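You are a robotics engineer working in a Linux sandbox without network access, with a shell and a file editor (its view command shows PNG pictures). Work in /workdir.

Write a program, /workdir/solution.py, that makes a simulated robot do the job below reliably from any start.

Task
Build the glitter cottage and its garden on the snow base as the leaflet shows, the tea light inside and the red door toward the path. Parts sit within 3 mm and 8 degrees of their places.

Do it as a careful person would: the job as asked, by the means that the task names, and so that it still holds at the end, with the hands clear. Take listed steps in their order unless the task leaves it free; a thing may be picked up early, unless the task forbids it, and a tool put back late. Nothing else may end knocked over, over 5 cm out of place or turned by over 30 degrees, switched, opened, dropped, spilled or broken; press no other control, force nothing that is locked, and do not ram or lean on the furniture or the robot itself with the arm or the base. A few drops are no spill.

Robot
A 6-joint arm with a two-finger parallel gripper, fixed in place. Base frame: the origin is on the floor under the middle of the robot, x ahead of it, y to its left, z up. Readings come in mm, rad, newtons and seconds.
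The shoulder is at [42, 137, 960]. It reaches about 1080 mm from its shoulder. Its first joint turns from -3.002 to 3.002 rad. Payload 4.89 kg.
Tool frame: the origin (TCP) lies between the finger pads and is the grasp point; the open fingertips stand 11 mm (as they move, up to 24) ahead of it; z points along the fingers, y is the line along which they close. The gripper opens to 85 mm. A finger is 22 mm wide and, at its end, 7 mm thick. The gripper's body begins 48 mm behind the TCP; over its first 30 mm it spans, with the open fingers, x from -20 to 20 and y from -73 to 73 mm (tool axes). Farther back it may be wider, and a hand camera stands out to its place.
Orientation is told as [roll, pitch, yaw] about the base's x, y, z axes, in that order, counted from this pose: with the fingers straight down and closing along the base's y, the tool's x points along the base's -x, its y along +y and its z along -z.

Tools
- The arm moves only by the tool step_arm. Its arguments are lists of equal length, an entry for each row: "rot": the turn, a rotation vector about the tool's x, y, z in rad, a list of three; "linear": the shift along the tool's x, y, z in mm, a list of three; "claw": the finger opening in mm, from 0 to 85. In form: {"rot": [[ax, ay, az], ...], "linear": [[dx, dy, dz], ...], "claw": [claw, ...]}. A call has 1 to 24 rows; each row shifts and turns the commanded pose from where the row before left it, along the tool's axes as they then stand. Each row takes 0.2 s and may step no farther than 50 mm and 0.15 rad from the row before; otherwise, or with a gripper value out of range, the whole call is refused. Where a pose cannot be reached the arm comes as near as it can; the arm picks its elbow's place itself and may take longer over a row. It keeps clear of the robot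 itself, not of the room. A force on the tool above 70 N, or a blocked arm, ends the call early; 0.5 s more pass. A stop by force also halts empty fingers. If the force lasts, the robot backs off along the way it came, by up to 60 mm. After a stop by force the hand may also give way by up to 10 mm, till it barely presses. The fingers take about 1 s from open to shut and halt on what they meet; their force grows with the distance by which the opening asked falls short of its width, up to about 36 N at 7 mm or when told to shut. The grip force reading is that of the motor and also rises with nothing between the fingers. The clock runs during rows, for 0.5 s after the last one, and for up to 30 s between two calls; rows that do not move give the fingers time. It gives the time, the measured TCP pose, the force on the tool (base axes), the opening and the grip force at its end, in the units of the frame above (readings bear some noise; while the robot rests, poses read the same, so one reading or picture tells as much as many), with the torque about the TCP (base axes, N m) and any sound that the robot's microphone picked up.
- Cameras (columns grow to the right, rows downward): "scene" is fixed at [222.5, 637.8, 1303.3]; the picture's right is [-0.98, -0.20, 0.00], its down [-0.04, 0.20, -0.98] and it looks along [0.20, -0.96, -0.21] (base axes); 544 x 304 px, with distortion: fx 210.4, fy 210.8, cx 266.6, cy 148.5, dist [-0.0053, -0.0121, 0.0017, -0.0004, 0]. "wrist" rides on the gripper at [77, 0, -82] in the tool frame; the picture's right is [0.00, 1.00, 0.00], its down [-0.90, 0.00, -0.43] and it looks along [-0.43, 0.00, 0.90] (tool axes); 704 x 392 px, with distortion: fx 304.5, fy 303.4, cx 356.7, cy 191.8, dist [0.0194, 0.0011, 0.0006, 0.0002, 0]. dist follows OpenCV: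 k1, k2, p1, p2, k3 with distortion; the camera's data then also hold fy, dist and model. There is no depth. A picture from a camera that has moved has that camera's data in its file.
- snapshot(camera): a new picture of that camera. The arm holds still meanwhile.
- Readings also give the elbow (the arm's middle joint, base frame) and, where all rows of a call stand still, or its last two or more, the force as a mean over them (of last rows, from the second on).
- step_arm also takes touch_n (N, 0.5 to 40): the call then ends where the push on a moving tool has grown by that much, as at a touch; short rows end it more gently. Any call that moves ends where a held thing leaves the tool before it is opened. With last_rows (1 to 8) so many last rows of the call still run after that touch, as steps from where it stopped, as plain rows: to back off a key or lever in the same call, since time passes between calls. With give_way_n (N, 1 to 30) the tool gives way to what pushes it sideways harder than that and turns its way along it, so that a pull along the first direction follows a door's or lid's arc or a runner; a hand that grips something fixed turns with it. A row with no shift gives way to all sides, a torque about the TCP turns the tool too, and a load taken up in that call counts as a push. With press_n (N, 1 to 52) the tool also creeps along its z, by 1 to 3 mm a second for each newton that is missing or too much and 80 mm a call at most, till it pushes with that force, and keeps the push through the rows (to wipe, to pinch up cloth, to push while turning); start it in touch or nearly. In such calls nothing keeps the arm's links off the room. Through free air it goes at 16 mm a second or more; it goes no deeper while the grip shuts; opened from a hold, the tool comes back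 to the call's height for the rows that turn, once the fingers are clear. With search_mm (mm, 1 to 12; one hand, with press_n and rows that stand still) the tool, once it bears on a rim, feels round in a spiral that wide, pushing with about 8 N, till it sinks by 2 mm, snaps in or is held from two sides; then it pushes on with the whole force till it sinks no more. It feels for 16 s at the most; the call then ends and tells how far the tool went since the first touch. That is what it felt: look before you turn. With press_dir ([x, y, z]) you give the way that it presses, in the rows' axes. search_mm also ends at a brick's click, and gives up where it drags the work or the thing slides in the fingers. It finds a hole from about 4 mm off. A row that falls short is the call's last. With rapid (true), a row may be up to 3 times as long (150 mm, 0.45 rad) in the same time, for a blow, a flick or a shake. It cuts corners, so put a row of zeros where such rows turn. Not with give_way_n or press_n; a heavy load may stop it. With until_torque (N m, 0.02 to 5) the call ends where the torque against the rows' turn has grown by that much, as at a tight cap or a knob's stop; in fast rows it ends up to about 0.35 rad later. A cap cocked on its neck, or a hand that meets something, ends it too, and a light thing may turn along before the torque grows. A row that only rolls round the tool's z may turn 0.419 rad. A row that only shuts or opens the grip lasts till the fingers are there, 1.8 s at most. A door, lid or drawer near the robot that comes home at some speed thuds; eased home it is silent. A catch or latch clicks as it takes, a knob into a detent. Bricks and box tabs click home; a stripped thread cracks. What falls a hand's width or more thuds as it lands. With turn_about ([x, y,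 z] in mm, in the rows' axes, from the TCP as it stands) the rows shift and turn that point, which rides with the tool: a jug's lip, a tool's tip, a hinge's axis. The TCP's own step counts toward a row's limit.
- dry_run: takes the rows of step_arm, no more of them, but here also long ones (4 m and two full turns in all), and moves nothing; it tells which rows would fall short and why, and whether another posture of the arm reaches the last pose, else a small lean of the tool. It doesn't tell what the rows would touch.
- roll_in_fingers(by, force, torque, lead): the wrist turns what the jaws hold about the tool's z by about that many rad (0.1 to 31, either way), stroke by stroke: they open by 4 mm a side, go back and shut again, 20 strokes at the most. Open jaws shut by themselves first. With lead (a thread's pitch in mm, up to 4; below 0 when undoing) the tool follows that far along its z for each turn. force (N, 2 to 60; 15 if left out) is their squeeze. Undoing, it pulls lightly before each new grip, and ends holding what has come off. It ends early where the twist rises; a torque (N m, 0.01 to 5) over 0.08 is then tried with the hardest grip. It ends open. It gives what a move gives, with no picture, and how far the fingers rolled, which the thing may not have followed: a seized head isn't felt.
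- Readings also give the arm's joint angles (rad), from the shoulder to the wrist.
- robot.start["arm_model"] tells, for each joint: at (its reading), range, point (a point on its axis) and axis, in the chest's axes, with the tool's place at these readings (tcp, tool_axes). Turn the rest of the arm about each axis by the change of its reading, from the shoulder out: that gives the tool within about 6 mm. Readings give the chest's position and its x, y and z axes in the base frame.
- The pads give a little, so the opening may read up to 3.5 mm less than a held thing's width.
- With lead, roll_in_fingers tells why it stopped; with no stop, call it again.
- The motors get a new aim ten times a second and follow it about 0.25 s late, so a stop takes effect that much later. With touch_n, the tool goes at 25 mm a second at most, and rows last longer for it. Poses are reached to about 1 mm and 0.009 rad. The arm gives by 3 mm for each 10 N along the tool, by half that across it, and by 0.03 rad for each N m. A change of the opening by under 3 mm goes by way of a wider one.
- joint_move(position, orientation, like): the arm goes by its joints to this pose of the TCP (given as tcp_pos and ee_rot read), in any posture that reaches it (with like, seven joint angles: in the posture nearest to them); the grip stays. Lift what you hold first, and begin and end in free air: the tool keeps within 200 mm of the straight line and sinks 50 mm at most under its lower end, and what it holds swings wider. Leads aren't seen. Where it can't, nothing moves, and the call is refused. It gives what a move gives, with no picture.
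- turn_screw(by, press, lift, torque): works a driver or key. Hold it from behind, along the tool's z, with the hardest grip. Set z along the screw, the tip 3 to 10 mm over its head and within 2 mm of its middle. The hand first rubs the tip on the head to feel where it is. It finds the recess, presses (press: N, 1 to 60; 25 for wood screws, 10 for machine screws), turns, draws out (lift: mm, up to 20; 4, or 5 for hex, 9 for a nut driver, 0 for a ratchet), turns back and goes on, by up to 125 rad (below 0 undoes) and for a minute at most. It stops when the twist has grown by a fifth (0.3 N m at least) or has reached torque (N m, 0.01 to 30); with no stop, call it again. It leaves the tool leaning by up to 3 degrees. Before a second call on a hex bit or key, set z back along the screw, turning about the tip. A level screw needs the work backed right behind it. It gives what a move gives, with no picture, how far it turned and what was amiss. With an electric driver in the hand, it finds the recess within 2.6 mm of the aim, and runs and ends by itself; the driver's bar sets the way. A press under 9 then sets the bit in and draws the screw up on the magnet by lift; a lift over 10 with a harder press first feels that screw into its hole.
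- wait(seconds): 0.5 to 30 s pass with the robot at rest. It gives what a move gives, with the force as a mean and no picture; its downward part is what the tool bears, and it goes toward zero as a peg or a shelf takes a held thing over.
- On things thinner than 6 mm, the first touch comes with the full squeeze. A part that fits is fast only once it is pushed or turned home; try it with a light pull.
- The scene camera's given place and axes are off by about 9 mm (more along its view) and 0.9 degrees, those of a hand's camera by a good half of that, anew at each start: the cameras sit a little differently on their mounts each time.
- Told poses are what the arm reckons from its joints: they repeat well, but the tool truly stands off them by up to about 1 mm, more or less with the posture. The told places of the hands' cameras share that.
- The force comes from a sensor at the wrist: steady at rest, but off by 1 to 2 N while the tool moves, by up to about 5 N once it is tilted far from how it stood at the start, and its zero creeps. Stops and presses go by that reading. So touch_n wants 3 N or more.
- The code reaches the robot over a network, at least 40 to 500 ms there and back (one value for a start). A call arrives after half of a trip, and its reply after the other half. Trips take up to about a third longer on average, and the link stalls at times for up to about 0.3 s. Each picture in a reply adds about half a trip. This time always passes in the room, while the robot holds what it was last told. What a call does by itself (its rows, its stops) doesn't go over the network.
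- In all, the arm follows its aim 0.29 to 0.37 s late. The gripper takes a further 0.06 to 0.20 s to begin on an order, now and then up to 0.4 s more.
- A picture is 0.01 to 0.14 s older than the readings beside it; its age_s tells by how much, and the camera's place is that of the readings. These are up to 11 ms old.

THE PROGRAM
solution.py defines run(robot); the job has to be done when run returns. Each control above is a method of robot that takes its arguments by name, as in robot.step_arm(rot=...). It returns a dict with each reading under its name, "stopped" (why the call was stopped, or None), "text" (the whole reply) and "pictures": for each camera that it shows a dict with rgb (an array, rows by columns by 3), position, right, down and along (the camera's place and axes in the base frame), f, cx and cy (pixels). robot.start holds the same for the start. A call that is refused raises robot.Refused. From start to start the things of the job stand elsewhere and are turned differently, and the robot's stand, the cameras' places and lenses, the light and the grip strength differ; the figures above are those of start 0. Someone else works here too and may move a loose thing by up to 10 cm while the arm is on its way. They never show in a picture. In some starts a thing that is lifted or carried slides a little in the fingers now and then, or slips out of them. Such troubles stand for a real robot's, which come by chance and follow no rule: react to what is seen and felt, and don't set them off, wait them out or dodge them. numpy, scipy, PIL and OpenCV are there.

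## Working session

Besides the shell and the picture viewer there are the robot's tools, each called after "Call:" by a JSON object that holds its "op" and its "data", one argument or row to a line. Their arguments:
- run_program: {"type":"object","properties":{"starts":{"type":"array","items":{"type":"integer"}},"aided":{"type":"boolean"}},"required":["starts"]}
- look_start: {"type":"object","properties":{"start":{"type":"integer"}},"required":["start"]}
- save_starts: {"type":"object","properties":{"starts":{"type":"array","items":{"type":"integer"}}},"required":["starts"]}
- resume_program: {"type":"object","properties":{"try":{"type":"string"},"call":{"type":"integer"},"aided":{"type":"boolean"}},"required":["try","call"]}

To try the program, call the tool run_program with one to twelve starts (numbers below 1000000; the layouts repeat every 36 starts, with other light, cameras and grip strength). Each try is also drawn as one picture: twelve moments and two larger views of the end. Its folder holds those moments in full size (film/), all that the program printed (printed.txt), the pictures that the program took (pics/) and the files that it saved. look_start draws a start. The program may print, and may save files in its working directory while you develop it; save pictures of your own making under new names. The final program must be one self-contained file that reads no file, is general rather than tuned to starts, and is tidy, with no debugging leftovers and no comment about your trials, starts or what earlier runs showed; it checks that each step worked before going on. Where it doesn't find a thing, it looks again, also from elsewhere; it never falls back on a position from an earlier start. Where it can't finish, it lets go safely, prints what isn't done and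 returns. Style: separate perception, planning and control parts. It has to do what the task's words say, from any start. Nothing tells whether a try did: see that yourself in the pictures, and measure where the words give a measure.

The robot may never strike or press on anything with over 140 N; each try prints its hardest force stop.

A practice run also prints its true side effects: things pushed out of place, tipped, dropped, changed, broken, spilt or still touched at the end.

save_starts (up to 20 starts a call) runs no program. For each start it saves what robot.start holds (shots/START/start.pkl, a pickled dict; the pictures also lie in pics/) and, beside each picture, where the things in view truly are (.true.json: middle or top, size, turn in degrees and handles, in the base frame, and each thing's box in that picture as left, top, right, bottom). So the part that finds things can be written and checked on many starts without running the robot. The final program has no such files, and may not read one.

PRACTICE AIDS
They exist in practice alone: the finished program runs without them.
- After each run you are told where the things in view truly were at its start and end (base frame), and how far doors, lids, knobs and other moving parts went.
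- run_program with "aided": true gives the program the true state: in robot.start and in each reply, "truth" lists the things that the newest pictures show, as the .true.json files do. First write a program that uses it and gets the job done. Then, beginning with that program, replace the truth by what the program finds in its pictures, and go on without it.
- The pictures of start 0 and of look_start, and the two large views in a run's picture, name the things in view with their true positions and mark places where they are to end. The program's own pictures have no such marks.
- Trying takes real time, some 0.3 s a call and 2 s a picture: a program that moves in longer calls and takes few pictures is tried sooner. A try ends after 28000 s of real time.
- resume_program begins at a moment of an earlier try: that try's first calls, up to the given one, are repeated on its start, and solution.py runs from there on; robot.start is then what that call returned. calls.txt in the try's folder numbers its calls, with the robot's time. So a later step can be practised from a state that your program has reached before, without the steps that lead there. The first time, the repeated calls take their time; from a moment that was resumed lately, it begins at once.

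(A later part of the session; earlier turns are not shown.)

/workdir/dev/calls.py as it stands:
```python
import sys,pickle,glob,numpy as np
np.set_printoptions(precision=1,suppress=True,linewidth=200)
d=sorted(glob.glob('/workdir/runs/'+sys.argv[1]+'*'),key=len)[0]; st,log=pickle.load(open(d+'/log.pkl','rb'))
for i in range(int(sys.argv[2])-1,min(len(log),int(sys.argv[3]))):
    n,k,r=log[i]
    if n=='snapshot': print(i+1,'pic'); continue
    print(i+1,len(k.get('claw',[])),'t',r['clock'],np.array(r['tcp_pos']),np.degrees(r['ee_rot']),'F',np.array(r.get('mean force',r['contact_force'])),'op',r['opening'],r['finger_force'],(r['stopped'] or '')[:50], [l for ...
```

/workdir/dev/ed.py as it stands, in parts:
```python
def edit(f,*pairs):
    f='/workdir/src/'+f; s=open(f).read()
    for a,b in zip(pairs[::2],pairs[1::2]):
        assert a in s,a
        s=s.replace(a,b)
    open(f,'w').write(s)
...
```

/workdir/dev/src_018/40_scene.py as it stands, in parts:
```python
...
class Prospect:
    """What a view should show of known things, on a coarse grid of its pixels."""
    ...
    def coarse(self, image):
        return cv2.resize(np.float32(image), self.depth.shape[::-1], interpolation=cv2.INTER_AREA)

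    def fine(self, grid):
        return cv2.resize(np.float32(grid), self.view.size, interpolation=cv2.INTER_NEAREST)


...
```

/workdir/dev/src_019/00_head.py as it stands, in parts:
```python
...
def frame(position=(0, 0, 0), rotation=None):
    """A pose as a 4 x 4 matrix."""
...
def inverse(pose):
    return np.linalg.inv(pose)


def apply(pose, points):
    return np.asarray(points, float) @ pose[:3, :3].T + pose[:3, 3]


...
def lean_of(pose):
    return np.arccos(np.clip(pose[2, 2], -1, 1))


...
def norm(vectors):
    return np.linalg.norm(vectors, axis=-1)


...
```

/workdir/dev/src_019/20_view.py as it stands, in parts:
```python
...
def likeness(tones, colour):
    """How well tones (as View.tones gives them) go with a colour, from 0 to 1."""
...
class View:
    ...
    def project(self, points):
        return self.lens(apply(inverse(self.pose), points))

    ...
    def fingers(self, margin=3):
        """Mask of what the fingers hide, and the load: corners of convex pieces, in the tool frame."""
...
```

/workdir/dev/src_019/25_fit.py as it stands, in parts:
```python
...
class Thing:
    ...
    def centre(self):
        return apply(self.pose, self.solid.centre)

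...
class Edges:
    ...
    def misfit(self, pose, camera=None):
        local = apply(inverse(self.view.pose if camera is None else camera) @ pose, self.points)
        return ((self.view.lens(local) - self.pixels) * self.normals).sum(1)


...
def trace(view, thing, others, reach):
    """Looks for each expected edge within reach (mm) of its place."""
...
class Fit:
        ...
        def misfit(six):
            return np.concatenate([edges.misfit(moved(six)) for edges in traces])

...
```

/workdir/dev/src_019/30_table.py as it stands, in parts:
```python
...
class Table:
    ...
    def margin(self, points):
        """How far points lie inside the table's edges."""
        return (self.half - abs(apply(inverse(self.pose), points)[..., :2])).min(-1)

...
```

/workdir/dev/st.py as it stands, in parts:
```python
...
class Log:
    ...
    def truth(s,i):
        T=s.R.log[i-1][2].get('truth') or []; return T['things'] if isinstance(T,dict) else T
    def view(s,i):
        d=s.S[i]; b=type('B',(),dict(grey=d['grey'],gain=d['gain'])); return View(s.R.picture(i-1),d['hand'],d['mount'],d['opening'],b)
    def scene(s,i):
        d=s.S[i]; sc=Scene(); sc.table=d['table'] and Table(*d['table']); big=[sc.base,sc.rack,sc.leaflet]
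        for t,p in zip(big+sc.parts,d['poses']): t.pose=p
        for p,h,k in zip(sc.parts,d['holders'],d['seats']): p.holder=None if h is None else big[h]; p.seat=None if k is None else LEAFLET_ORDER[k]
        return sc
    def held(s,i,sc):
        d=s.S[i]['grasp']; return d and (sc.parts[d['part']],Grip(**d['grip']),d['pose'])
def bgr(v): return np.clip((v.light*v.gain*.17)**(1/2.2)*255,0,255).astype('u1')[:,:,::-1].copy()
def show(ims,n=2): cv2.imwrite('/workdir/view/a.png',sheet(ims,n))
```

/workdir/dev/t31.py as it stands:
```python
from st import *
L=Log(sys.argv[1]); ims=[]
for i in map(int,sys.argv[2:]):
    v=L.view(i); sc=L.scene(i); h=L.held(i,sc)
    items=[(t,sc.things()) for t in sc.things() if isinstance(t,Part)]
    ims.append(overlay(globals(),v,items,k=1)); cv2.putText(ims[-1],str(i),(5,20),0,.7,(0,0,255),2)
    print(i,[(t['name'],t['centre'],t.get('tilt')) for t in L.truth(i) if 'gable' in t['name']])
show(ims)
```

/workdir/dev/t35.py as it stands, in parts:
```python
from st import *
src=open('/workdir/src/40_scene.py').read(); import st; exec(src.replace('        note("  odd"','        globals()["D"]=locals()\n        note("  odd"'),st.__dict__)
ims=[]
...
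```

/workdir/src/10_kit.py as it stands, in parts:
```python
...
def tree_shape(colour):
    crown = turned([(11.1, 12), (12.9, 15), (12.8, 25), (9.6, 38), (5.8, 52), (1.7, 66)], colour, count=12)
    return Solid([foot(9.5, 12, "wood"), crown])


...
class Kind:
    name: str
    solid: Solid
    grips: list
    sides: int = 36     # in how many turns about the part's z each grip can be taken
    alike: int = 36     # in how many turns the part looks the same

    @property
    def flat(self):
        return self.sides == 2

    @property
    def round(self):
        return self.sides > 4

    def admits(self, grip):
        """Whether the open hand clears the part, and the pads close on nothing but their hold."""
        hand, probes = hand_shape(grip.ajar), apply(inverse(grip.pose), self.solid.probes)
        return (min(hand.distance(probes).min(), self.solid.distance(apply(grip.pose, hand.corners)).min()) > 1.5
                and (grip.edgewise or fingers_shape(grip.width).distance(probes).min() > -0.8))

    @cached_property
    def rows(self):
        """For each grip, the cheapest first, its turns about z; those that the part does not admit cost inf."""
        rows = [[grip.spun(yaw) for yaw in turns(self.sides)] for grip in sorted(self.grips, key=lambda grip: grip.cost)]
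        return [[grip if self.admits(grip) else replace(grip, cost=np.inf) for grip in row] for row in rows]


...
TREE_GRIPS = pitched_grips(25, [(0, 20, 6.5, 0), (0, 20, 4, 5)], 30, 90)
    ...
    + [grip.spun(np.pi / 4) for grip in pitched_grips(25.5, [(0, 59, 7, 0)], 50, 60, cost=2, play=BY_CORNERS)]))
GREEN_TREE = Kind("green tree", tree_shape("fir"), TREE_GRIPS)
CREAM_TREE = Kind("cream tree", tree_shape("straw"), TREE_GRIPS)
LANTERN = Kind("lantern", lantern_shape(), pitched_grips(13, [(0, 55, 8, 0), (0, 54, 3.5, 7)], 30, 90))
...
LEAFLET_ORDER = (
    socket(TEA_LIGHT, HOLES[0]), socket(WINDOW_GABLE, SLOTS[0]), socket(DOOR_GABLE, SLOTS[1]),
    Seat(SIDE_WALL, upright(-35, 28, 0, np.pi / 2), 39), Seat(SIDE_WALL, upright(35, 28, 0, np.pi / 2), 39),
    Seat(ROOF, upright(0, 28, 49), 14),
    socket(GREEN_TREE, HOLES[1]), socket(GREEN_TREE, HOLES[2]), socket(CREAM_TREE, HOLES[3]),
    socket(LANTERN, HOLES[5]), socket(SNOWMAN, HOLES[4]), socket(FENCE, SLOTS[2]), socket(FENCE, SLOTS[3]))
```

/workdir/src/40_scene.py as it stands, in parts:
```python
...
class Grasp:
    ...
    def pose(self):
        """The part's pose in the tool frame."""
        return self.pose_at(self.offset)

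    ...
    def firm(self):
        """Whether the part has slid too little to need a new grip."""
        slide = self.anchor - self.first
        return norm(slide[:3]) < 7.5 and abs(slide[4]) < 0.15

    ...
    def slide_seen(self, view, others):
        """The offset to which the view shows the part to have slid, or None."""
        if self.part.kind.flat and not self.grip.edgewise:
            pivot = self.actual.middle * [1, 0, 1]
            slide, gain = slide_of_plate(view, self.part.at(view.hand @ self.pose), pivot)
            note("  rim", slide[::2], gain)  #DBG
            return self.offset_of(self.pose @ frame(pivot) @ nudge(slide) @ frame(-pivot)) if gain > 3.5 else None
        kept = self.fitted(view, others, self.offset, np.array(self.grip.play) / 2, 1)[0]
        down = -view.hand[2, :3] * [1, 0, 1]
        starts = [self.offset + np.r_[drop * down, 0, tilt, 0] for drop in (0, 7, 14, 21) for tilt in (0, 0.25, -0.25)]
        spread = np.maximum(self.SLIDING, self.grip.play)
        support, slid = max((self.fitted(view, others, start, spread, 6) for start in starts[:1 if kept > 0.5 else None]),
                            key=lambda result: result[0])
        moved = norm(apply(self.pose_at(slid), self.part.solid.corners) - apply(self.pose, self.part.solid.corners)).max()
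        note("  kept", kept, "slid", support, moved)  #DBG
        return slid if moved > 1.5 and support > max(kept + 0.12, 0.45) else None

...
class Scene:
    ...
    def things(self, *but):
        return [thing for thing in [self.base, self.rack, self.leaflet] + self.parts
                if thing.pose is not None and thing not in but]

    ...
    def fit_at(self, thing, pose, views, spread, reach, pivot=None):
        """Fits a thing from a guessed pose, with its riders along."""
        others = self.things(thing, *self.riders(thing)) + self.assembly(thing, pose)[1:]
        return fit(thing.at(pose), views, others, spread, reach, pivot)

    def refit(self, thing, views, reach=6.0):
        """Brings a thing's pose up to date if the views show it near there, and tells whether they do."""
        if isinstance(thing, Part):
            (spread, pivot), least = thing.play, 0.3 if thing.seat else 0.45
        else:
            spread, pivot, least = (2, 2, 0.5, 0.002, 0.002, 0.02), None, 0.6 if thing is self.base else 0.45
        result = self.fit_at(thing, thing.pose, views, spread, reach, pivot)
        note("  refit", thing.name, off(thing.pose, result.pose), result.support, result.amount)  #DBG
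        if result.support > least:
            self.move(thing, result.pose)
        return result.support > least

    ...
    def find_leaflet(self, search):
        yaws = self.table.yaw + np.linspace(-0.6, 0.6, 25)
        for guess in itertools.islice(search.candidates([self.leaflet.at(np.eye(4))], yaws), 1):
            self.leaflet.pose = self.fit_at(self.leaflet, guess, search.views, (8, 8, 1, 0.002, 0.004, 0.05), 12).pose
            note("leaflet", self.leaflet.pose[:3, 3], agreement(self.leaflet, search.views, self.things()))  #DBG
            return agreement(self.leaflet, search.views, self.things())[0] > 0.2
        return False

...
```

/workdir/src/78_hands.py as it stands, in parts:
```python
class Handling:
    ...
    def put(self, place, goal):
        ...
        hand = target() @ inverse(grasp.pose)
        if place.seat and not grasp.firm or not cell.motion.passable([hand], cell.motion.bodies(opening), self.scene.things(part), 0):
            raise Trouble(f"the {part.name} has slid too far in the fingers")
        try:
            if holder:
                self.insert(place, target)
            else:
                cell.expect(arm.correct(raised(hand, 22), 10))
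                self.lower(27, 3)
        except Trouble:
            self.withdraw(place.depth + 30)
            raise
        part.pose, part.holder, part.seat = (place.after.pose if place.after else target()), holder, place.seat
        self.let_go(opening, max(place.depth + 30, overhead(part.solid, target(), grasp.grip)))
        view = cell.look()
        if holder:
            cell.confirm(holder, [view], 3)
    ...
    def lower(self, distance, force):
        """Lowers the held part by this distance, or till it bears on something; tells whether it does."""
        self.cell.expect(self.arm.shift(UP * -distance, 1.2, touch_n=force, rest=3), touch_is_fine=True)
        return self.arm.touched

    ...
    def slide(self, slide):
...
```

```bash
cd /workdir/dev; python calls.py 020_start60 266 270 | cut -c1-260; python -c "
from st import *
L=Log('020_start60'); print([k for k in L.S if 556<k<590])"; timeout 100 python t31.py 020_start60 580 583 586 567 | cut -c1-50
```

```text
266 pic
267 3 t 495.1 [895.2 330.  816.5] [ -0.4  -0.1 -90.5] F [ 0.  -0.4  1.2] op 2.9 32.3  []
268 pic
269 6 t 497.4 [895.3 330.4 838.6] [ -0.4  -0.1 -90.4] F [-0.1 -0.2  0.3] op 0.0 28.3  []
270 24 t 498.3 [894.9 330.2 837.3] [ -0.5  -0.1 -90.4] F [ 0.  -0.7  0.9] op 0.0 27.8 stopped in row 1: the held thing left the tool; th []
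[558, 563, 565, 567, 571, 573, 575, 577, 580, 583, 586, 588]
580 [('door gable', [873.0, 123.0, 804.0], 0), ('w
583 [('door gable', [873.0, 123.0, 804.0], 0), ('w
586 [('door gable', [873.0, 123.0, 804.0], 0), ('w
567 [('door gable', [873.0, 123.0, 804.0], 0), ('w
```

View /workdir/view/a.png

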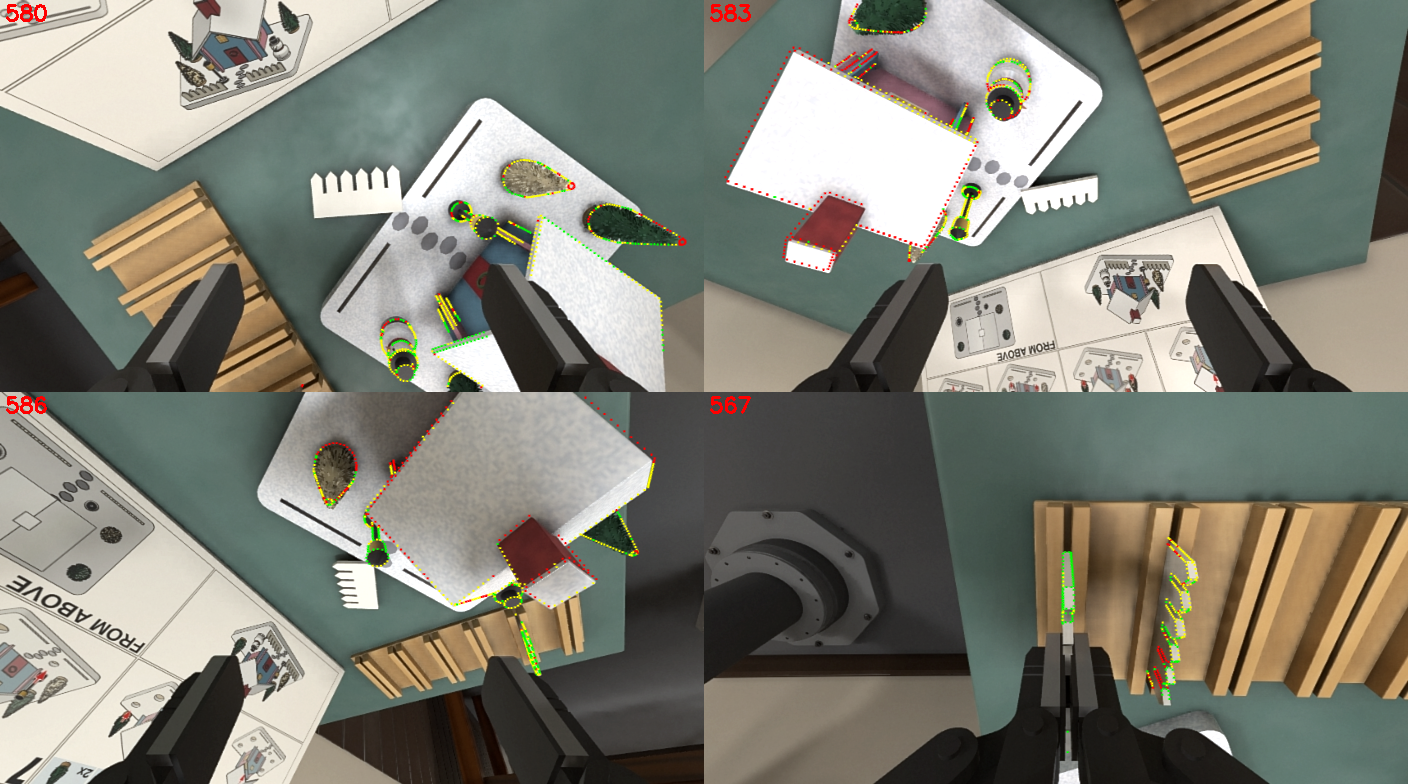

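```bash
cd /workdir/dev; cat > nt.sh <<'EOF'
awk -F'[][]' -v a=$2 -v b=$3 '($2>=a && $2<=b)' ../runs/$1/notes.txt | grep -v -e loose -e settled -e 'as much' -e '] rack' -e shows -e hunted -e 'odd 0' -e '] base' -e '] leaflet' | sed 's/  */ /g' | cut -c1-130
EOF
sh nt.sh 020_start42 298 360; echo; sh nt.sh 020_start52 310 350
```

```text
[298] refit snow base (-0.27 0.04 0.15 | -0 1 -1) 0.97 317.25
[298] refit green tree (0.10 0.31 1.13 | 10 -17 -0) 0.77 67.79
[298] seated (0.10 0.31 1.13 | 10 -17 -0)
[298] == green tree 588.00
[298] plan green tree 3.16 30.00 25 seat
[301] refit green tree (0.30 3.34 -0.08 | -0 -1 -0) 0.55 60.89
[305] refit green tree (0.03 -0.16 -0.09 | -0 -1 -0) 0.40 123.16
[307] TROUBLE the green tree is not where it was 
[316] seed green tree [ 834.1 -246.36 782.88]
[324] fallen green tree [ 834.55 -246.88 783.04] 0.51 0.97
[324] plan green tree 3.04 30.00 25 seat
[326] refit green tree (0.99 0.11 -0.39 | 0 -1 -0) 0.50 60.59
[329] refit green tree (-0.02 0.15 0.06 | 1 -1 -0) 0.46 117.98
[330] gripped 25.60 20.80 [-0.61 1.19 1.16] (-0.24 0.52 -0.37 | 8 -0 3)
[331] held [ 0.22 0.45 0.12 1.67 -0.22 -0.53] 0.65
[333] kept 0.32 slid 0.45 9.82
[333] SLID [-4.44 -0.07 6.84 3.87 34.01 -2.89]
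[333] held [-4.28 -0.07 7.31 4.16 33.96 -4.26] 0.50
[336] TROUBLE the green tree did not come up as it should 
[345] seed green tree [ 834.12 -246.64 782.17]
[352] fallen green tree [ 834.81 -246.68 783.07] 0.75 1.04
[352] plan green tree 3.06 30.00 25 seat
[354] refit green tree (-1.58 1.50 0.04 | -0 -0 -0) 0.47 59.02
[359] refit green tree (1.86 -1.34 0.03 | 0 -1 0) 0.51 114.38
[360] gripped 25.60 21.80 [-0.45 0.49 0.44] (1.91 0.23 -0.80 | 3 0 0)

[310] refit snow base (0.20 0.11 -0.23 | -0 2 -1) 0.97 255.41
[310] refit green tree (-0.00 0.15 1.59 | 5 -6 -1) 0.79 50.77
[310] seated (-0.00 0.15 1.59 | 5 -6 -1)
[310] == green tree 568.30
[310] plan green tree 3.92 30.00 25 seat
[314] refit green tree (-0.64 0.23 0.26 | -0 0 0) 0.84 35.80
[317] refit green tree (-0.08 -0.22 0.24 | -0 -0 -0) 0.70 76.20
[318] gripped 25.90 26.60 [0.55 1.82 0.48] (0.06 0.43 -0.23 | 1 -7 -9)
[319] held [-0.3 -0.3 0.37 -5.03 12.02 -2.97] 0.55
[321] kept 0.58 slid 0.68 5.30
[321] held [ 0.34 -0.01 0.22 4.94 7.84 2.3 ] 0.78
[325] refit snow base (-0.17 0.45 -0.09 | -2 0 3) 0.96 101.00
[325] kept 0.56 slid 0.88 4.64
[325] SLID [ -3.05 0.25 2.02 2.37 -54.61 2.03]
[325] held [ -3.03 0.26 2.28 3.66 -47.25 3.11] 0.80
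[327] refit snow base (0.03 -0.11 -0.32 | -1 1 -0) 0.97 76.00
[327] kept 0.66 slid 0.80 2.74
[327] SLID [ -4.63 0.38 3.74 2.61 -30.11 1.11]
[327] held [ -4.5 0.33 3.91 3.2 -23.01 1.32] 0.83
[330] entry [0. 0.] 5.21 [-0.11 -0.29 0.45] 0
[331] down 1.84 [ 0.06 -0.73 1.49]
[334] refit snow base (-0.26 -0.24 0.49 | -1 -1 1) 0.90 169.85
[334] refit green tree (-0.00 0.10 0.43 | -8 -0 0) 0.03 34.99
[334] TROUBLE the green tree is not where it was 
[343] seed green tree [993.01 -75.53 754.04]
[350] fallen green tree [987.28 -64.11 777.29] 89.05 1.19
[350] plan green tree 5.92 60.00 25 [813.5 -70.82 750.04]
```

```bash
cd /workdir/dev; cat > t49.py <<'EOF'
from st import *
ims=[]
for spec in sys.argv[1:]:
    run,i=spec.split(':')[:2]; i=int(i); L=Log(run); v=L.view(i); sc=L.scene(i); h=L.held(i,sc)
    tcp=v.hand[:3,3]; p=h[0] if h else min((p for p in sc.parts if p.pose is not None),key=lambda p:norm((p.centre-tcp)[:2]))
    if h: p.pose=v.hand@h[2]
    c=v.project(p.centre[None])[0].astype(int); x0=int(np.clip(c[0]-100,0,504)); y0=int(np.clip(c[1]-100,0,192))
    a=cv2.resize(bgr(v)[y0:y0+200,x0:x0+200],None,fx=2,fy=2,interpolation=cv2.INTER_CUBIC); b=a.copy()
    e=trace(v,p,sc.things(p),1.0); m=e.misfit(p.pose)
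    for q,f,mm in zip(v.project(apply(p.pose,e.points)),e.found,m): cv2.circle(b,tuple(((q-[x0,y0])*2+.5).astype(int)),1,(0,255,0) if f and abs(mm)<1 else (0,255,255) if f else (0,0,255),-1)
    cv2.putText(b,spec[-6:],(5,20),0,.6,(0,0,255),2); ims.append(b)
show(ims,4)
EOF
timeout 100 python t49.py 020_start42:{301,305,331,333} 020_start52:{321,325,327,334}; python calls.py 020_start52 325 334 | cut -c1-150
```

```text
325 pic
326 6 t 608.5 [994.  -37.2 806.5] [   0.7   32.6 -115.2] F [-1.7  1.2 -1. ] op 25.9 26.9  []
327 pic
328 2 t 609.9 [994.7 -36.2 808.1] [  -0.3   31.1 -115.8] F [-1.6  1.3 -0.6] op 25.9 26.5  []
329 2 t 611.0 [994.7 -36.4 808.2] [  -0.3   31.1 -115.8] F [-1.8  1.4 -0.9] op 25.9 26.4  []
330 9 t 613.5 [994.7 -36.3 802.3] [  -0.3   31.1 -115.8] F [-1.9  1.1 -0.4] op 25.9 26.8  []
331 10 t 615.8 [994.5 -36.9 798.9] [  -0.3   31.3 -115.8] F [-1.7  0.7  0.6] op 25.9 26.7 stopped in row 8: the force on the tool changed by []
332 3 t 617.3 [994.5 -36.8 798.9] [  -0.3   31.3 -115.7] F [-1.8  1.2 -0.1] op 34.3 0.0  []
333 9 t 619.9 [994.7 -36.4 861.4] [  -0.3   31.3 -115.7] F [-1.4  1.4 -1. ] op 34.3 0.0  []
334 pic
```

View /workdir/view/a.png

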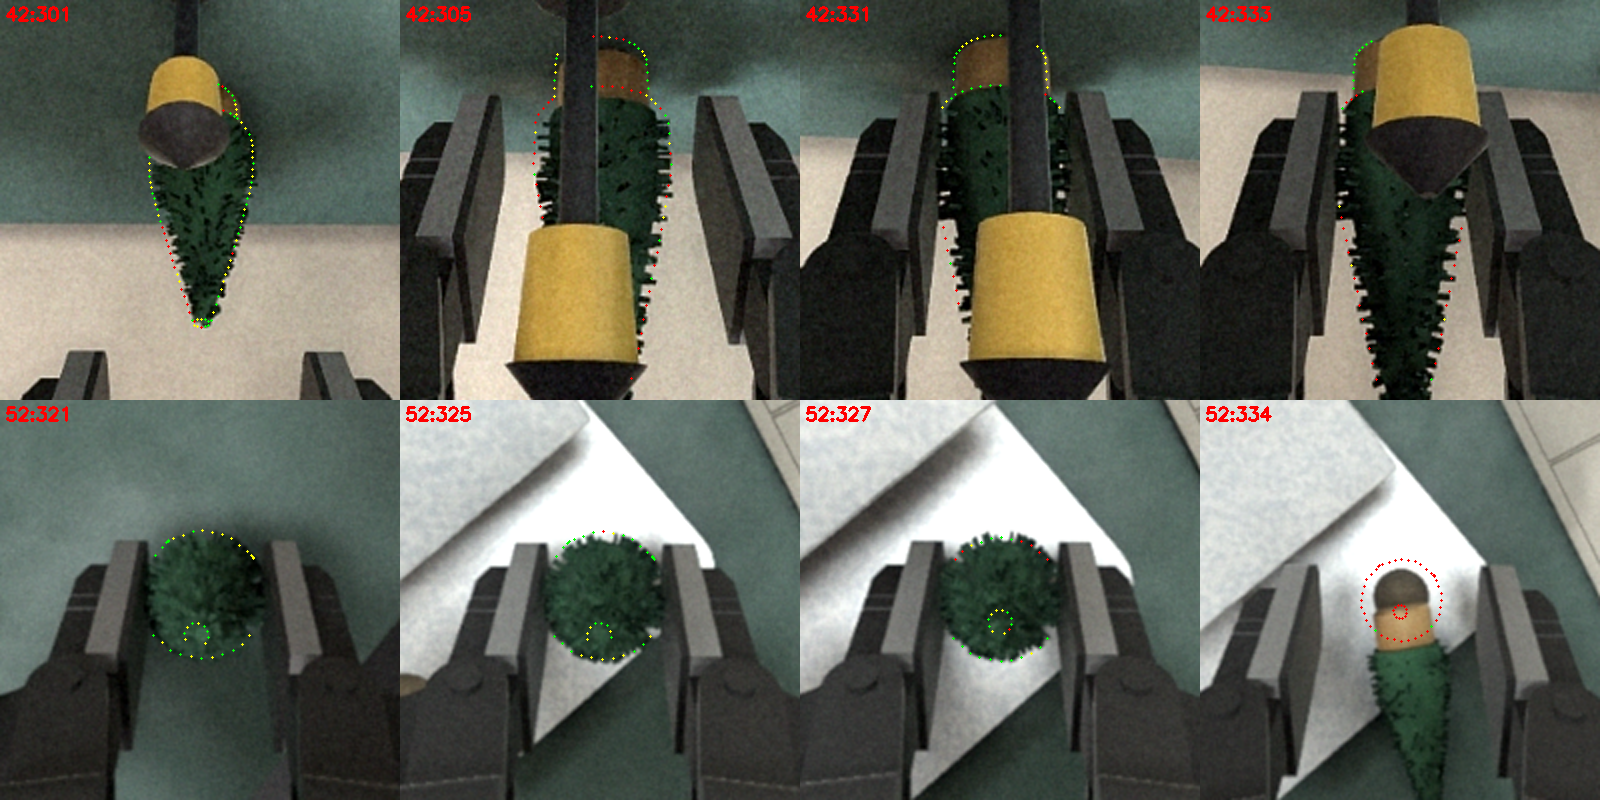

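```bash
cd /workdir/dev; cat > t50.py <<'EOF'
from st import *
import glob
KEY={'tea light':'tea light','green tree':'green brush','cream tree':'cream brush','lantern':'lantern','snowman':'snowman','roof':'roof','fence':'fence','side wall':'side wall','door gable':'door gable','window gable':'window gable'}
for pat in sys.argv[1:]:
  for d in sorted(glob.glob('/workdir/runs/'+pat+'*')):
    L=Log(d.split('/')[-1]); cur=None; seq=[]
    def flush():
        if len(seq)>1 and any(norm(s[1]-seq[0][1])>1.9 or norm(s[2]-seq[0][2])>1.9 for s in seq):
            print(d[-11:],cur[1],'p%d'%cur[2],' '.join('%d:T(%.0f %.0f|%s)E(%.0f %.0f|%.0f)'%(i,*(t-seq[0][1])[::2],tl,*(e-seq[0][2])[::2],el) for k,(i,t,e,tl,el) in enumerate(seq) if k and (norm(t-seq[k-1][1])>1.5 or norm(e-seq[k-1][2])>1.5)))
    for i in sorted(L.S):
        g=L.S[i]['grasp']
        key=g and (g['part'],g['grip']['pose'].tobytes())
        if cur and key!=cur[0]: flush(); seq=[]; cur=None
        if not g: continue
        k=LEAFLET_ORDER[g['part']].kind; H=L.S[i]['hand']
        if not cur: cur=(key,k.name,np.degrees(np.arctan2(-g['grip']['pose'][2,0],-g['grip']['pose'][2,2]))*np.sign(1)); cur=(key,k.name,np.degrees(np.arcsin(H[2,0])))
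        est=apply(H@g['pose'],k.solid.centre)
        T=[t for t in L.truth(i) if KEY[k.name] in t['name'] and norm(np.array(t['centre'])-est)<35]
        if T: seq.append((i,apply(inverse(H),T[0]['centre']),apply(g['pose'],k.solid.centre),T[0].get('tilt'),np.degrees(lean_of(H@g['pose']))))
EOF
timeout 500 python t50.py 018 019 020 | cut -c1-200 | head -70
```

```text
/018_start0 window gable p0 97:T(1 11|0)E(0 0|0)
/018_start0 side wall p0 211:T(0 10|0)E(-0 -0|0)
/018_start0 side wall p0 231:T(-0 7|0)E(0 0|0)
018_start12 door gable p9 165:T(1 -0|0)E(-3 13|1)
018_start12 door gable p9 188:T(-0 0|0)E(-3 12|1)
018_start12 door gable p10 209:T(0 -0|0)E(-3 12|1)
018_start16 side wall p-9 273:T(-0 3|1)E(0 -0|0) 275:T(-0 3|0)E(0 3|0)
018_start35 door gable p-22 172:T(-0 -0|0)E(-3 1|3)
/019_start0 window gable p0 90:T(-0 7|0)E(-0 0|0) 95:T(-0 11|2)E(1 3|2) 100:T(-0 11|0)E(2 11|2) 107:T(-0 11|3)E(-0 11|2)
/019_start0 roof p-39 271:T(5 6|1)E(-0 0|0) 273:T(4 6|0)E(4 6|1)
019_start12 fence p0 
019_start12 fence p1 717:T(0 0|3)E(-0 3|2)
019_start12 fence p-1 
019_start12 fence p2 845:T(1 -0|3)E(-0 3|2)
019_start12 fence p1 902:T(-0 -1|3)E(-0 3|2) 907:T(1 0|3)E(-1 1|2)
019_start24 cream tree p-29 664:T(-1 1|2)E(1 -2|0)
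019_start35 cream tree p0 786:T(2 0|1)E(-0 0|0)
/019_start6 green tree p0 38:T(-2 -0|0)E(-0 0|0)
/019_start8 window gable p-41 296:T(2 3|1)E(-0 -0|1) 298:T(2 3|1)E(2 3|0) 374:T(6 8|3)E(2 3|2) 379:T(6 8|3)E(7 8|2)
020_start44 green tree p0 259:T(1 -0|21)E(-2 12|0)
020_start51 snowman p0 374:T(3 1|1)E(-0 0|0) 376:T(4 -0|0)E(3 0|0)
020_start52 green tree p29 327:T(-0 -1|3)E(-2 2|0)
020_start52 green tree p29 383:T(0 0|2)E(2 -3|0)
020_start60 side wall p0 291:T(0 5|0)E(0 -1|0) 293:T(0 5|0)E(0 3|0)
020_start60 green tree p-19 413:T(2 -1|1)E(0 0|0)
020_start60 cream tree p-30 481:T(0 -1|4)E(1 -2|0)
020_start64 tea light p0 66:T(-1 -0|0)E(0 -0|0)
020_start64 fence p0 
```

```bash
cd /workdir/dev; sh nt.sh 020_start44 243 262; sh nt.sh 020_start51 362 378;  python calls.py 020_start44 250 257 | cut -c1-120; timeout 100 python t49.py 020_start44:{252,254,257,259} 020_start51:{369,371,374,376}
```

```text
[243] refit snow base (0.01 0.05 -0.01 | -0 -0 0) 0.98 125.89
[243] refit roof (-0.46 0.60 -0.46 | 2 1 1) 0.75 180.49
[243] seated (-0.46 0.60 -0.46 | 2 1 1)
[243] == green tree 490.90
[243] plan green tree 2.82 0.00 25 seat
[246] refit green tree (-0.35 0.66 0.27 | -1 0 0) 0.69 54.17
[249] refit green tree (0.06 -0.41 0.61 | -1 0 0) 0.69 145.17
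[250] gripped 25.20 32.50 [0.04 0.16 0.01] (-0.88 -0.15 0.30 | 3 -2 -0)
[251] held [ 0.77 0.05 -0.17 -3.94 3.79 0.43] 0.56
[253] kept 0.65 slid 0.66 1.28
[253] held [ 0.88 0.08 -0.26 -3.98 5.52 -0.12] 0.68
[257] refit snow base (-0.44 -0.05 0.30 | -3 1 1) 0.94 300.89
[257] kept 0.47 slid 0.66 19.38
[257] SLID [ -6.48 0.17 11.07 13.75 -377.34 2.11]
[257] held [ -5.62 0.14 10.83 15.59 -373.6 2.35] 0.65
[257] TROUBLE the green tree has slid too far in the fingers 
[257] plan green tree 1.66 21.42 25 [878.81 -63.97 750.88]
[259] kept 0.76 slid 0.76 1.47
[259] held [ -5.63 0.15 10.96 18.44 -386.41 2.06] 0.71
[259] odd 209.94
[259] TROUBLE something on the table has moved 
[364] refit snowman (-0.23 -1.01 -0.22 | 1 1 -0) 0.90 108.06
[364] seated (-0.23 -1.01 -0.22 | 1 1 -0)
[364] plan snowman 1.30 0.00 27 seat
[367] refit snowman (-0.20 0.10 0.35 | -1 -0 -0) 0.78 103.12
[370] refit snowman (0.04 -0.03 0.17 | -0 0 0) 0.81 228.94
[371] gripped 26.80 36.80 [-0.18 0.19 0.66] (-0.14 -0.15 0.50 | 2 1 2)
[372] held [ 0.01 0.13 -0.38 -3.39 1.77 -0.33] 0.78
[374] kept 0.25 slid 0.83 3.15
[374] SLID [ 2.96 0.04 0.39 -19.95 3.22 -2.45]
[374] held [ 3.09 0.04 -0.11 -20.25 2.51 -4.43] 0.82
[376] refit snow base (-0.38 0.18 0.11 | -2 -0 1) 0.97 247.43
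[376] kept 0.85 slid 0.85 0.10
[376] held [ 3.14 0.04 -0.11 -20.85 4.5 -2.09] 0.85
[378] refit snow base (0.29 0.08 0.02 | -1 -1 0) 0.93 210.09
[378] kept 0.87 slid 0.87 0.04
[378] held [ 3.12 0.02 -0.1 -20.12 3.54 -3.37] 0.86
250 3 t 508.3 [869.6 -87.8 788.7] [-0.1  0.  90. ] F [0.  0.2 0. ] op 25.2 32.5  []
251 pic
252 6 t 510.5 [869.6 -88.  809.8] [-0.1  0.  90. ] F [ 0.   0.1 -0.9] op 25.2 32.5  []
253 pic
254 24 t 516.9 [944.  -56.  877.7] [ -0.1   0.2 -26.2] F [-0.4  0.  -0.3] op 25.2 32.4  []
255 24 t 522.4 [960.6  32.8 863.4] [  -0.4   -0.4 -161.2] F [-0.1  0.1  0.2] op 25.2 32.1  []
256 3 t 523.7 [960.3  32.6 832. ] [  -0.4   -0.4 -161.2] F [-0.3 -0.1 -0.1] op 25.2 32.0  []
257 picTraceback (most recent call last):
  File "/workdir/dev/t49.py", line 4, in <module>
    run,i=spec.split(':')[:2]; i=int(i); L=Log(run); v=L.view(i); sc=L.scene(i); h=L.held(i,sc)
                                                       ~~~~~~^^^
  File "/workdir/dev/st.py", line 15, in view
    d=s.S[i]; b=type('B',(),dict(grey=d['grey'],gain=d['gain'])); return View(s.R.picture(i-1),d['hand'],d['mount'],d['opening'],b)
      ~~~^^^
KeyError: 252
```

```bash
cd /workdir/dev; cat > e.py <<'EOF'
from ed import *
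edit('10_kit.py','''    alike: int = 36     # in how many turns the part looks the same
''','''    alike: int = 36     # in how many turns the part looks the same
    bristly: bool = False   # its outline is too rough to measure small slides by
''','tree_shape("fir"), TREE_GRIPS)','tree_shape("fir"), TREE_GRIPS, bristly=True)','tree_shape("straw"), TREE_GRIPS)','tree_shape("straw"), TREE_GRIPS, bristly=True)')
edit('40_scene.py','0.3 if thing.seat else 0.45','0.3 if thing.seat or thing.kind.bristly else 0.45',
'return norm(slide[:3]) < 7.5 and abs(slide[4]) < 0.15','return norm(slide[:3]) < (1 if self.part.kind.bristly else 7.5) and abs(slide[4]) < 0.15',
'''        return slid if moved > 1.5 and support > max(kept + 0.12, 0.45) else None''',
'''        least_move, least_support = (6, 0.55) if self.part.kind.bristly else (1.5, 0.45)
        return slid if moved > least_move and support > max(kept + 0.12, least_support) else None''')
edit('78_hands.py','self.lower(27, 3)','self.lower(40, 3)')
edit('40_scene.py','''            self.leaflet.pose = self.fit_at(self.leaflet, guess, search.views, (8, 8, 1, 0.002, 0.004, 0.05), 12).pose
''','''            fits = [self.fit_at(self.leaflet, start, search.views, (8, 8, 1, 0.002, 0.004, 0.05), 12)
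                    for start in (guess, self.leaflet.pose) if start is not None]
            self.leaflet.pose = max(fits, key=lambda result: result.support).pose
''')
EOF
python e.py; grep -H "odd [1-9][0-9][0-9]" ../runs/0{18,19,20}*/notes.txt | sed 's/..\/runs\///; s/\/notes.txt//' | tr '\n' ';'; cat > t51.py <<'EOF'
from st import *
ims=[]
for spec in sys.argv[1:]:
    run,i=spec.split(':')[:2]; i=int(i); L=Log(run); view=L.view(i); self=L.scene(i)
    prospect = Prospect(view, self.things(), self.table)
    points, bare = prospect.points, prospect.colours == "table"
    covered = ~bare & (prospect.colours != "shade")
    green = likeness(prospect.coarse(view.tones), "table")
    odd = np.where(bare, (ndimage.distance_transform_edt(bare) * prospect.cell > 10) & (green < 0.1),(ndimage.distance_transform_edt(covered) * prospect.cell > 7) & (green > 0.6))
    odd &= (norm((points - view.hand[:3, 3])[..., :2]) < 140) & (self.table.margin(points) > 25) & ~prospect.unknown
    odd = ndimage.binary_opening(odd & (prospect.coarse(view.fingers(12)) == 0), np.ones((2, 2)))
    a=bgr(view); m=prospect.fine(odd)>0; a[m&~ndimage.binary_erosion(m,iterations=2)]=(0,0,255); cv2.putText(a,spec,(5,20),0,.6,(0,0,255),2); ims.append(a)
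show(ims)
EOF
```

```text
018_start0:[31]   odd 583.60;018_start12:[66]   odd 841.50;018_start12:[88]   odd 141.47;018_start35:[129]   odd 124.42;018_start6:[28]   odd 237.55;019_start12:[71]   odd 142.97;019_start12:[81]   odd 101.37;019_start24:[431]   odd 809.43;019_start24:[551]   odd 127.47;019_start6:[105]   odd 718.77;019_start8:[129]   odd 704.28;019_start8:[832]   odd 357.94;020_start44:[259]   odd 209.94;020_start60:[308]   odd 470.54;
```

```bash
cd /workdir/dev; timeout 200 python t51.py 020_start60:308 019_start24:431 019_start6:105 019_start8:129 018_start12:66 018_start6:28
```

```text
(no output)
```

View /workdir/view/a.png

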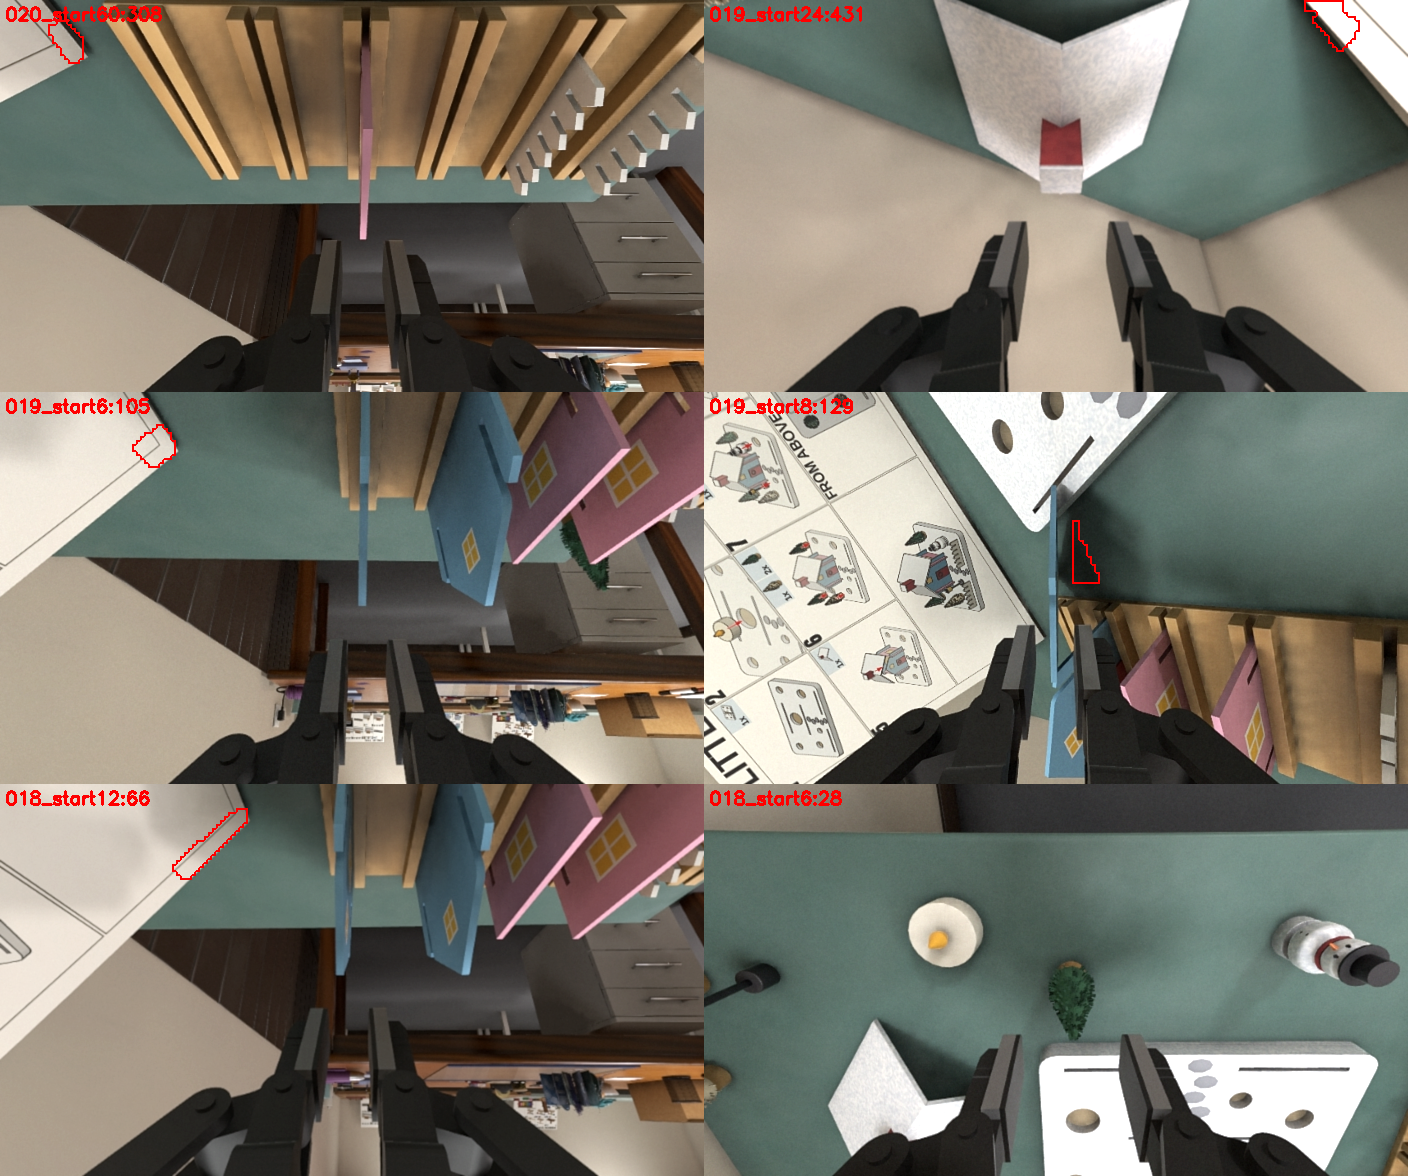

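```bash
cd /workdir/dev; cat > t52.py <<'EOF'
from st import *
import glob
for d in sorted(glob.glob('/workdir/runs/020*')+glob.glob('/workdir/runs/019*')):
    L=Log(d.split('/')[-1]); S=[i for i in sorted(L.S) if 'survey' in L.S[i]['by'][-1]]
    T=[t for i in sorted(L.S)[:14] for t in L.truth(i) if 'leaflet' in t['name']]
    for k in range(0,min(len(S)-3,8),4):
        I=S[k:k+4]; nxt=[i for i in sorted(L.S) if i>I[-1]]
        if not nxt or not T: continue
        sc=L.scene(nxt[0]); V=[L.view(i) for i in I]; p=sc.leaflet.pose; out=[]
        for slip in (-40,-20,0,20,40):
            r=sc.fit_at(sc.leaflet,p@frame((0,slip,0)),V,(8,8,1,.002,.004,.05),12); out.append((r.support,r.pose[1,3]-T[0]['centre'][1],r.pose[0,3]-T[0]['centre'][0],r.amount))
        print(d[-11:],I[0],'was %.0f'%(p[1,3]-T[0]['centre'][1]),' '.join('%.2f:%.0f'%o[:2] for o in out),'best %.1f x %.1f'%max(out)[1:3],flush=True)
EOF
timeout 550 python t52.py
```

```text
/019_start0 22 was -0 0.60:-35 0.60:-24 0.99:-0 0.60:26 0.63:36 best -0.3 x -96.4
/019_start0 34 was -0 0.59:-37 0.61:-16 0.99:-0 0.57:25 0.62:36 best -0.3 x -96.4
019_start12 21 was -9 0.62:-46 0.59:-30 1.00:1 1.00:1 0.66:38 best 1.0 x -96.9
019_start12 123 was 1 0.61:-33 0.63:-19 1.00:1 0.66:27 0.70:37 best 0.6 x -97.1
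019_start16 22 was -10 0.57:-48 0.61:-25 0.98:1 0.98:1 0.61:33 best 0.5 x -96.9
019_start16 41 was 0 0.53:-40 0.61:-17 0.96:1 0.57:18 0.61:37 best 0.5 x -97.3
019_start24 20 was -15 0.46:-57 0.53:-31 0.60:-10 0.92:0 0.56:27 best 0.4 x -97.0
019_start24 55 was 0 0.43:-36 0.49:-19 0.87:-0 0.52:27 0.56:37 best -0.0 x -97.1
/019_start3 23 was -0 0.53:-35 0.61:-10 0.91:-0 0.51:25 0.56:36 best -0.1 x -95.6
/019_start3 72 was -0 0.58:-36 0.65:-11 1.00:0 0.61:25 0.65:36 best 0.0 x -96.7
019_start35 21 was -1 0.57:-41 0.59:-23 1.00:-1 0.59:21 0.62:36 best -0.7 x -96.9
019_start35 42 was -1 0.58:-41 0.63:-16 1.00:-1 0.60:18 0.64:35 best -1.0 x -96.5
/019_start6 20 was 1 0.56:-40 0.60:-17 1.00:1 0.63:27 0.65:37 best 1.0 x -95.7
/019_start6 55 was -21 0.55:-62 0.54:-43 0.60:-21 1.00:1 0.63:22 best 0.8 x -95.6
/019_start8 20 was -1 0.60:-36 0.59:-21 1.00:-1 0.58:23 0.60:36 best -0.7 x -96.5
/019_start8 49 was -0 0.56:-39 0.61:-18 1.00:-0 0.58:25 0.62:36 best -0.4 x -96.3
020_start42 21 was 0 0.59:-40 0.61:-17 1.00:0 0.62:20 0.65:36 best 0.1 x -96.3
020_start42 310 was 0 0.55:-40 0.62:-18 0.99:0 0.60:20 0.63:36 best 0.2 x -95.9
020_start44 23 was -0 0.52:-38 0.55:-18 0.95:0 0.54:22 0.60:37 best 0.3 x -97.8
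020_start44 44 was 0 0.45:-38 0.48:-18 0.87:-0 0.45:25 0.50:37 best -0.1 x -97.2
020_start51 22 was -0 0.55:-40 0.53:-19 0.90:-1 0.53:25 0.62:35 best -0.7 x -96.8
020_start51 42 was -1 0.61:-42 0.64:-18 1.00:-1 0.59:23 0.66:36 best -0.8 x -96.5
020_start52 23 was -0 0.58:-35 0.61:-17 0.98:-1 0.58:20 0.64:36 best -0.7 x -96.1
020_start52 337 was -1 0.53:-45 0.58:-18 0.98:-1 0.55:25 0.61:36 best -0.8 x -96.0
020_start53 21 was 0 0.58:-44 0.60:-18 0.99:0 0.63:27 0.66:37 best 0.2 x -96.8
020_start53 32 was 3 0.60:-45 0.63:-15 1.00:3 0.61:29 0.66:39 best 2.7 x -95.3
020_start60 20 was 0 0.58:-34 0.59:-15 1.00:0 0.59:26 0.65:37 best 0.4 x -96.8
020_start60 273 was -19 0.48:-61 0.49:-41 0.55:-20 0.97:0 0.57:28 best 0.1 x -97.5
020_start64 20 was -1 0.59:-42 0.60:-25 1.00:-1 0.58:26 0.64:36 best -0.8 x -95.9
020_start71 21 was -0 0.57:-36 0.59:-24 1.00:-0 0.61:22 0.63:36 best -0.4 x -97.0
```

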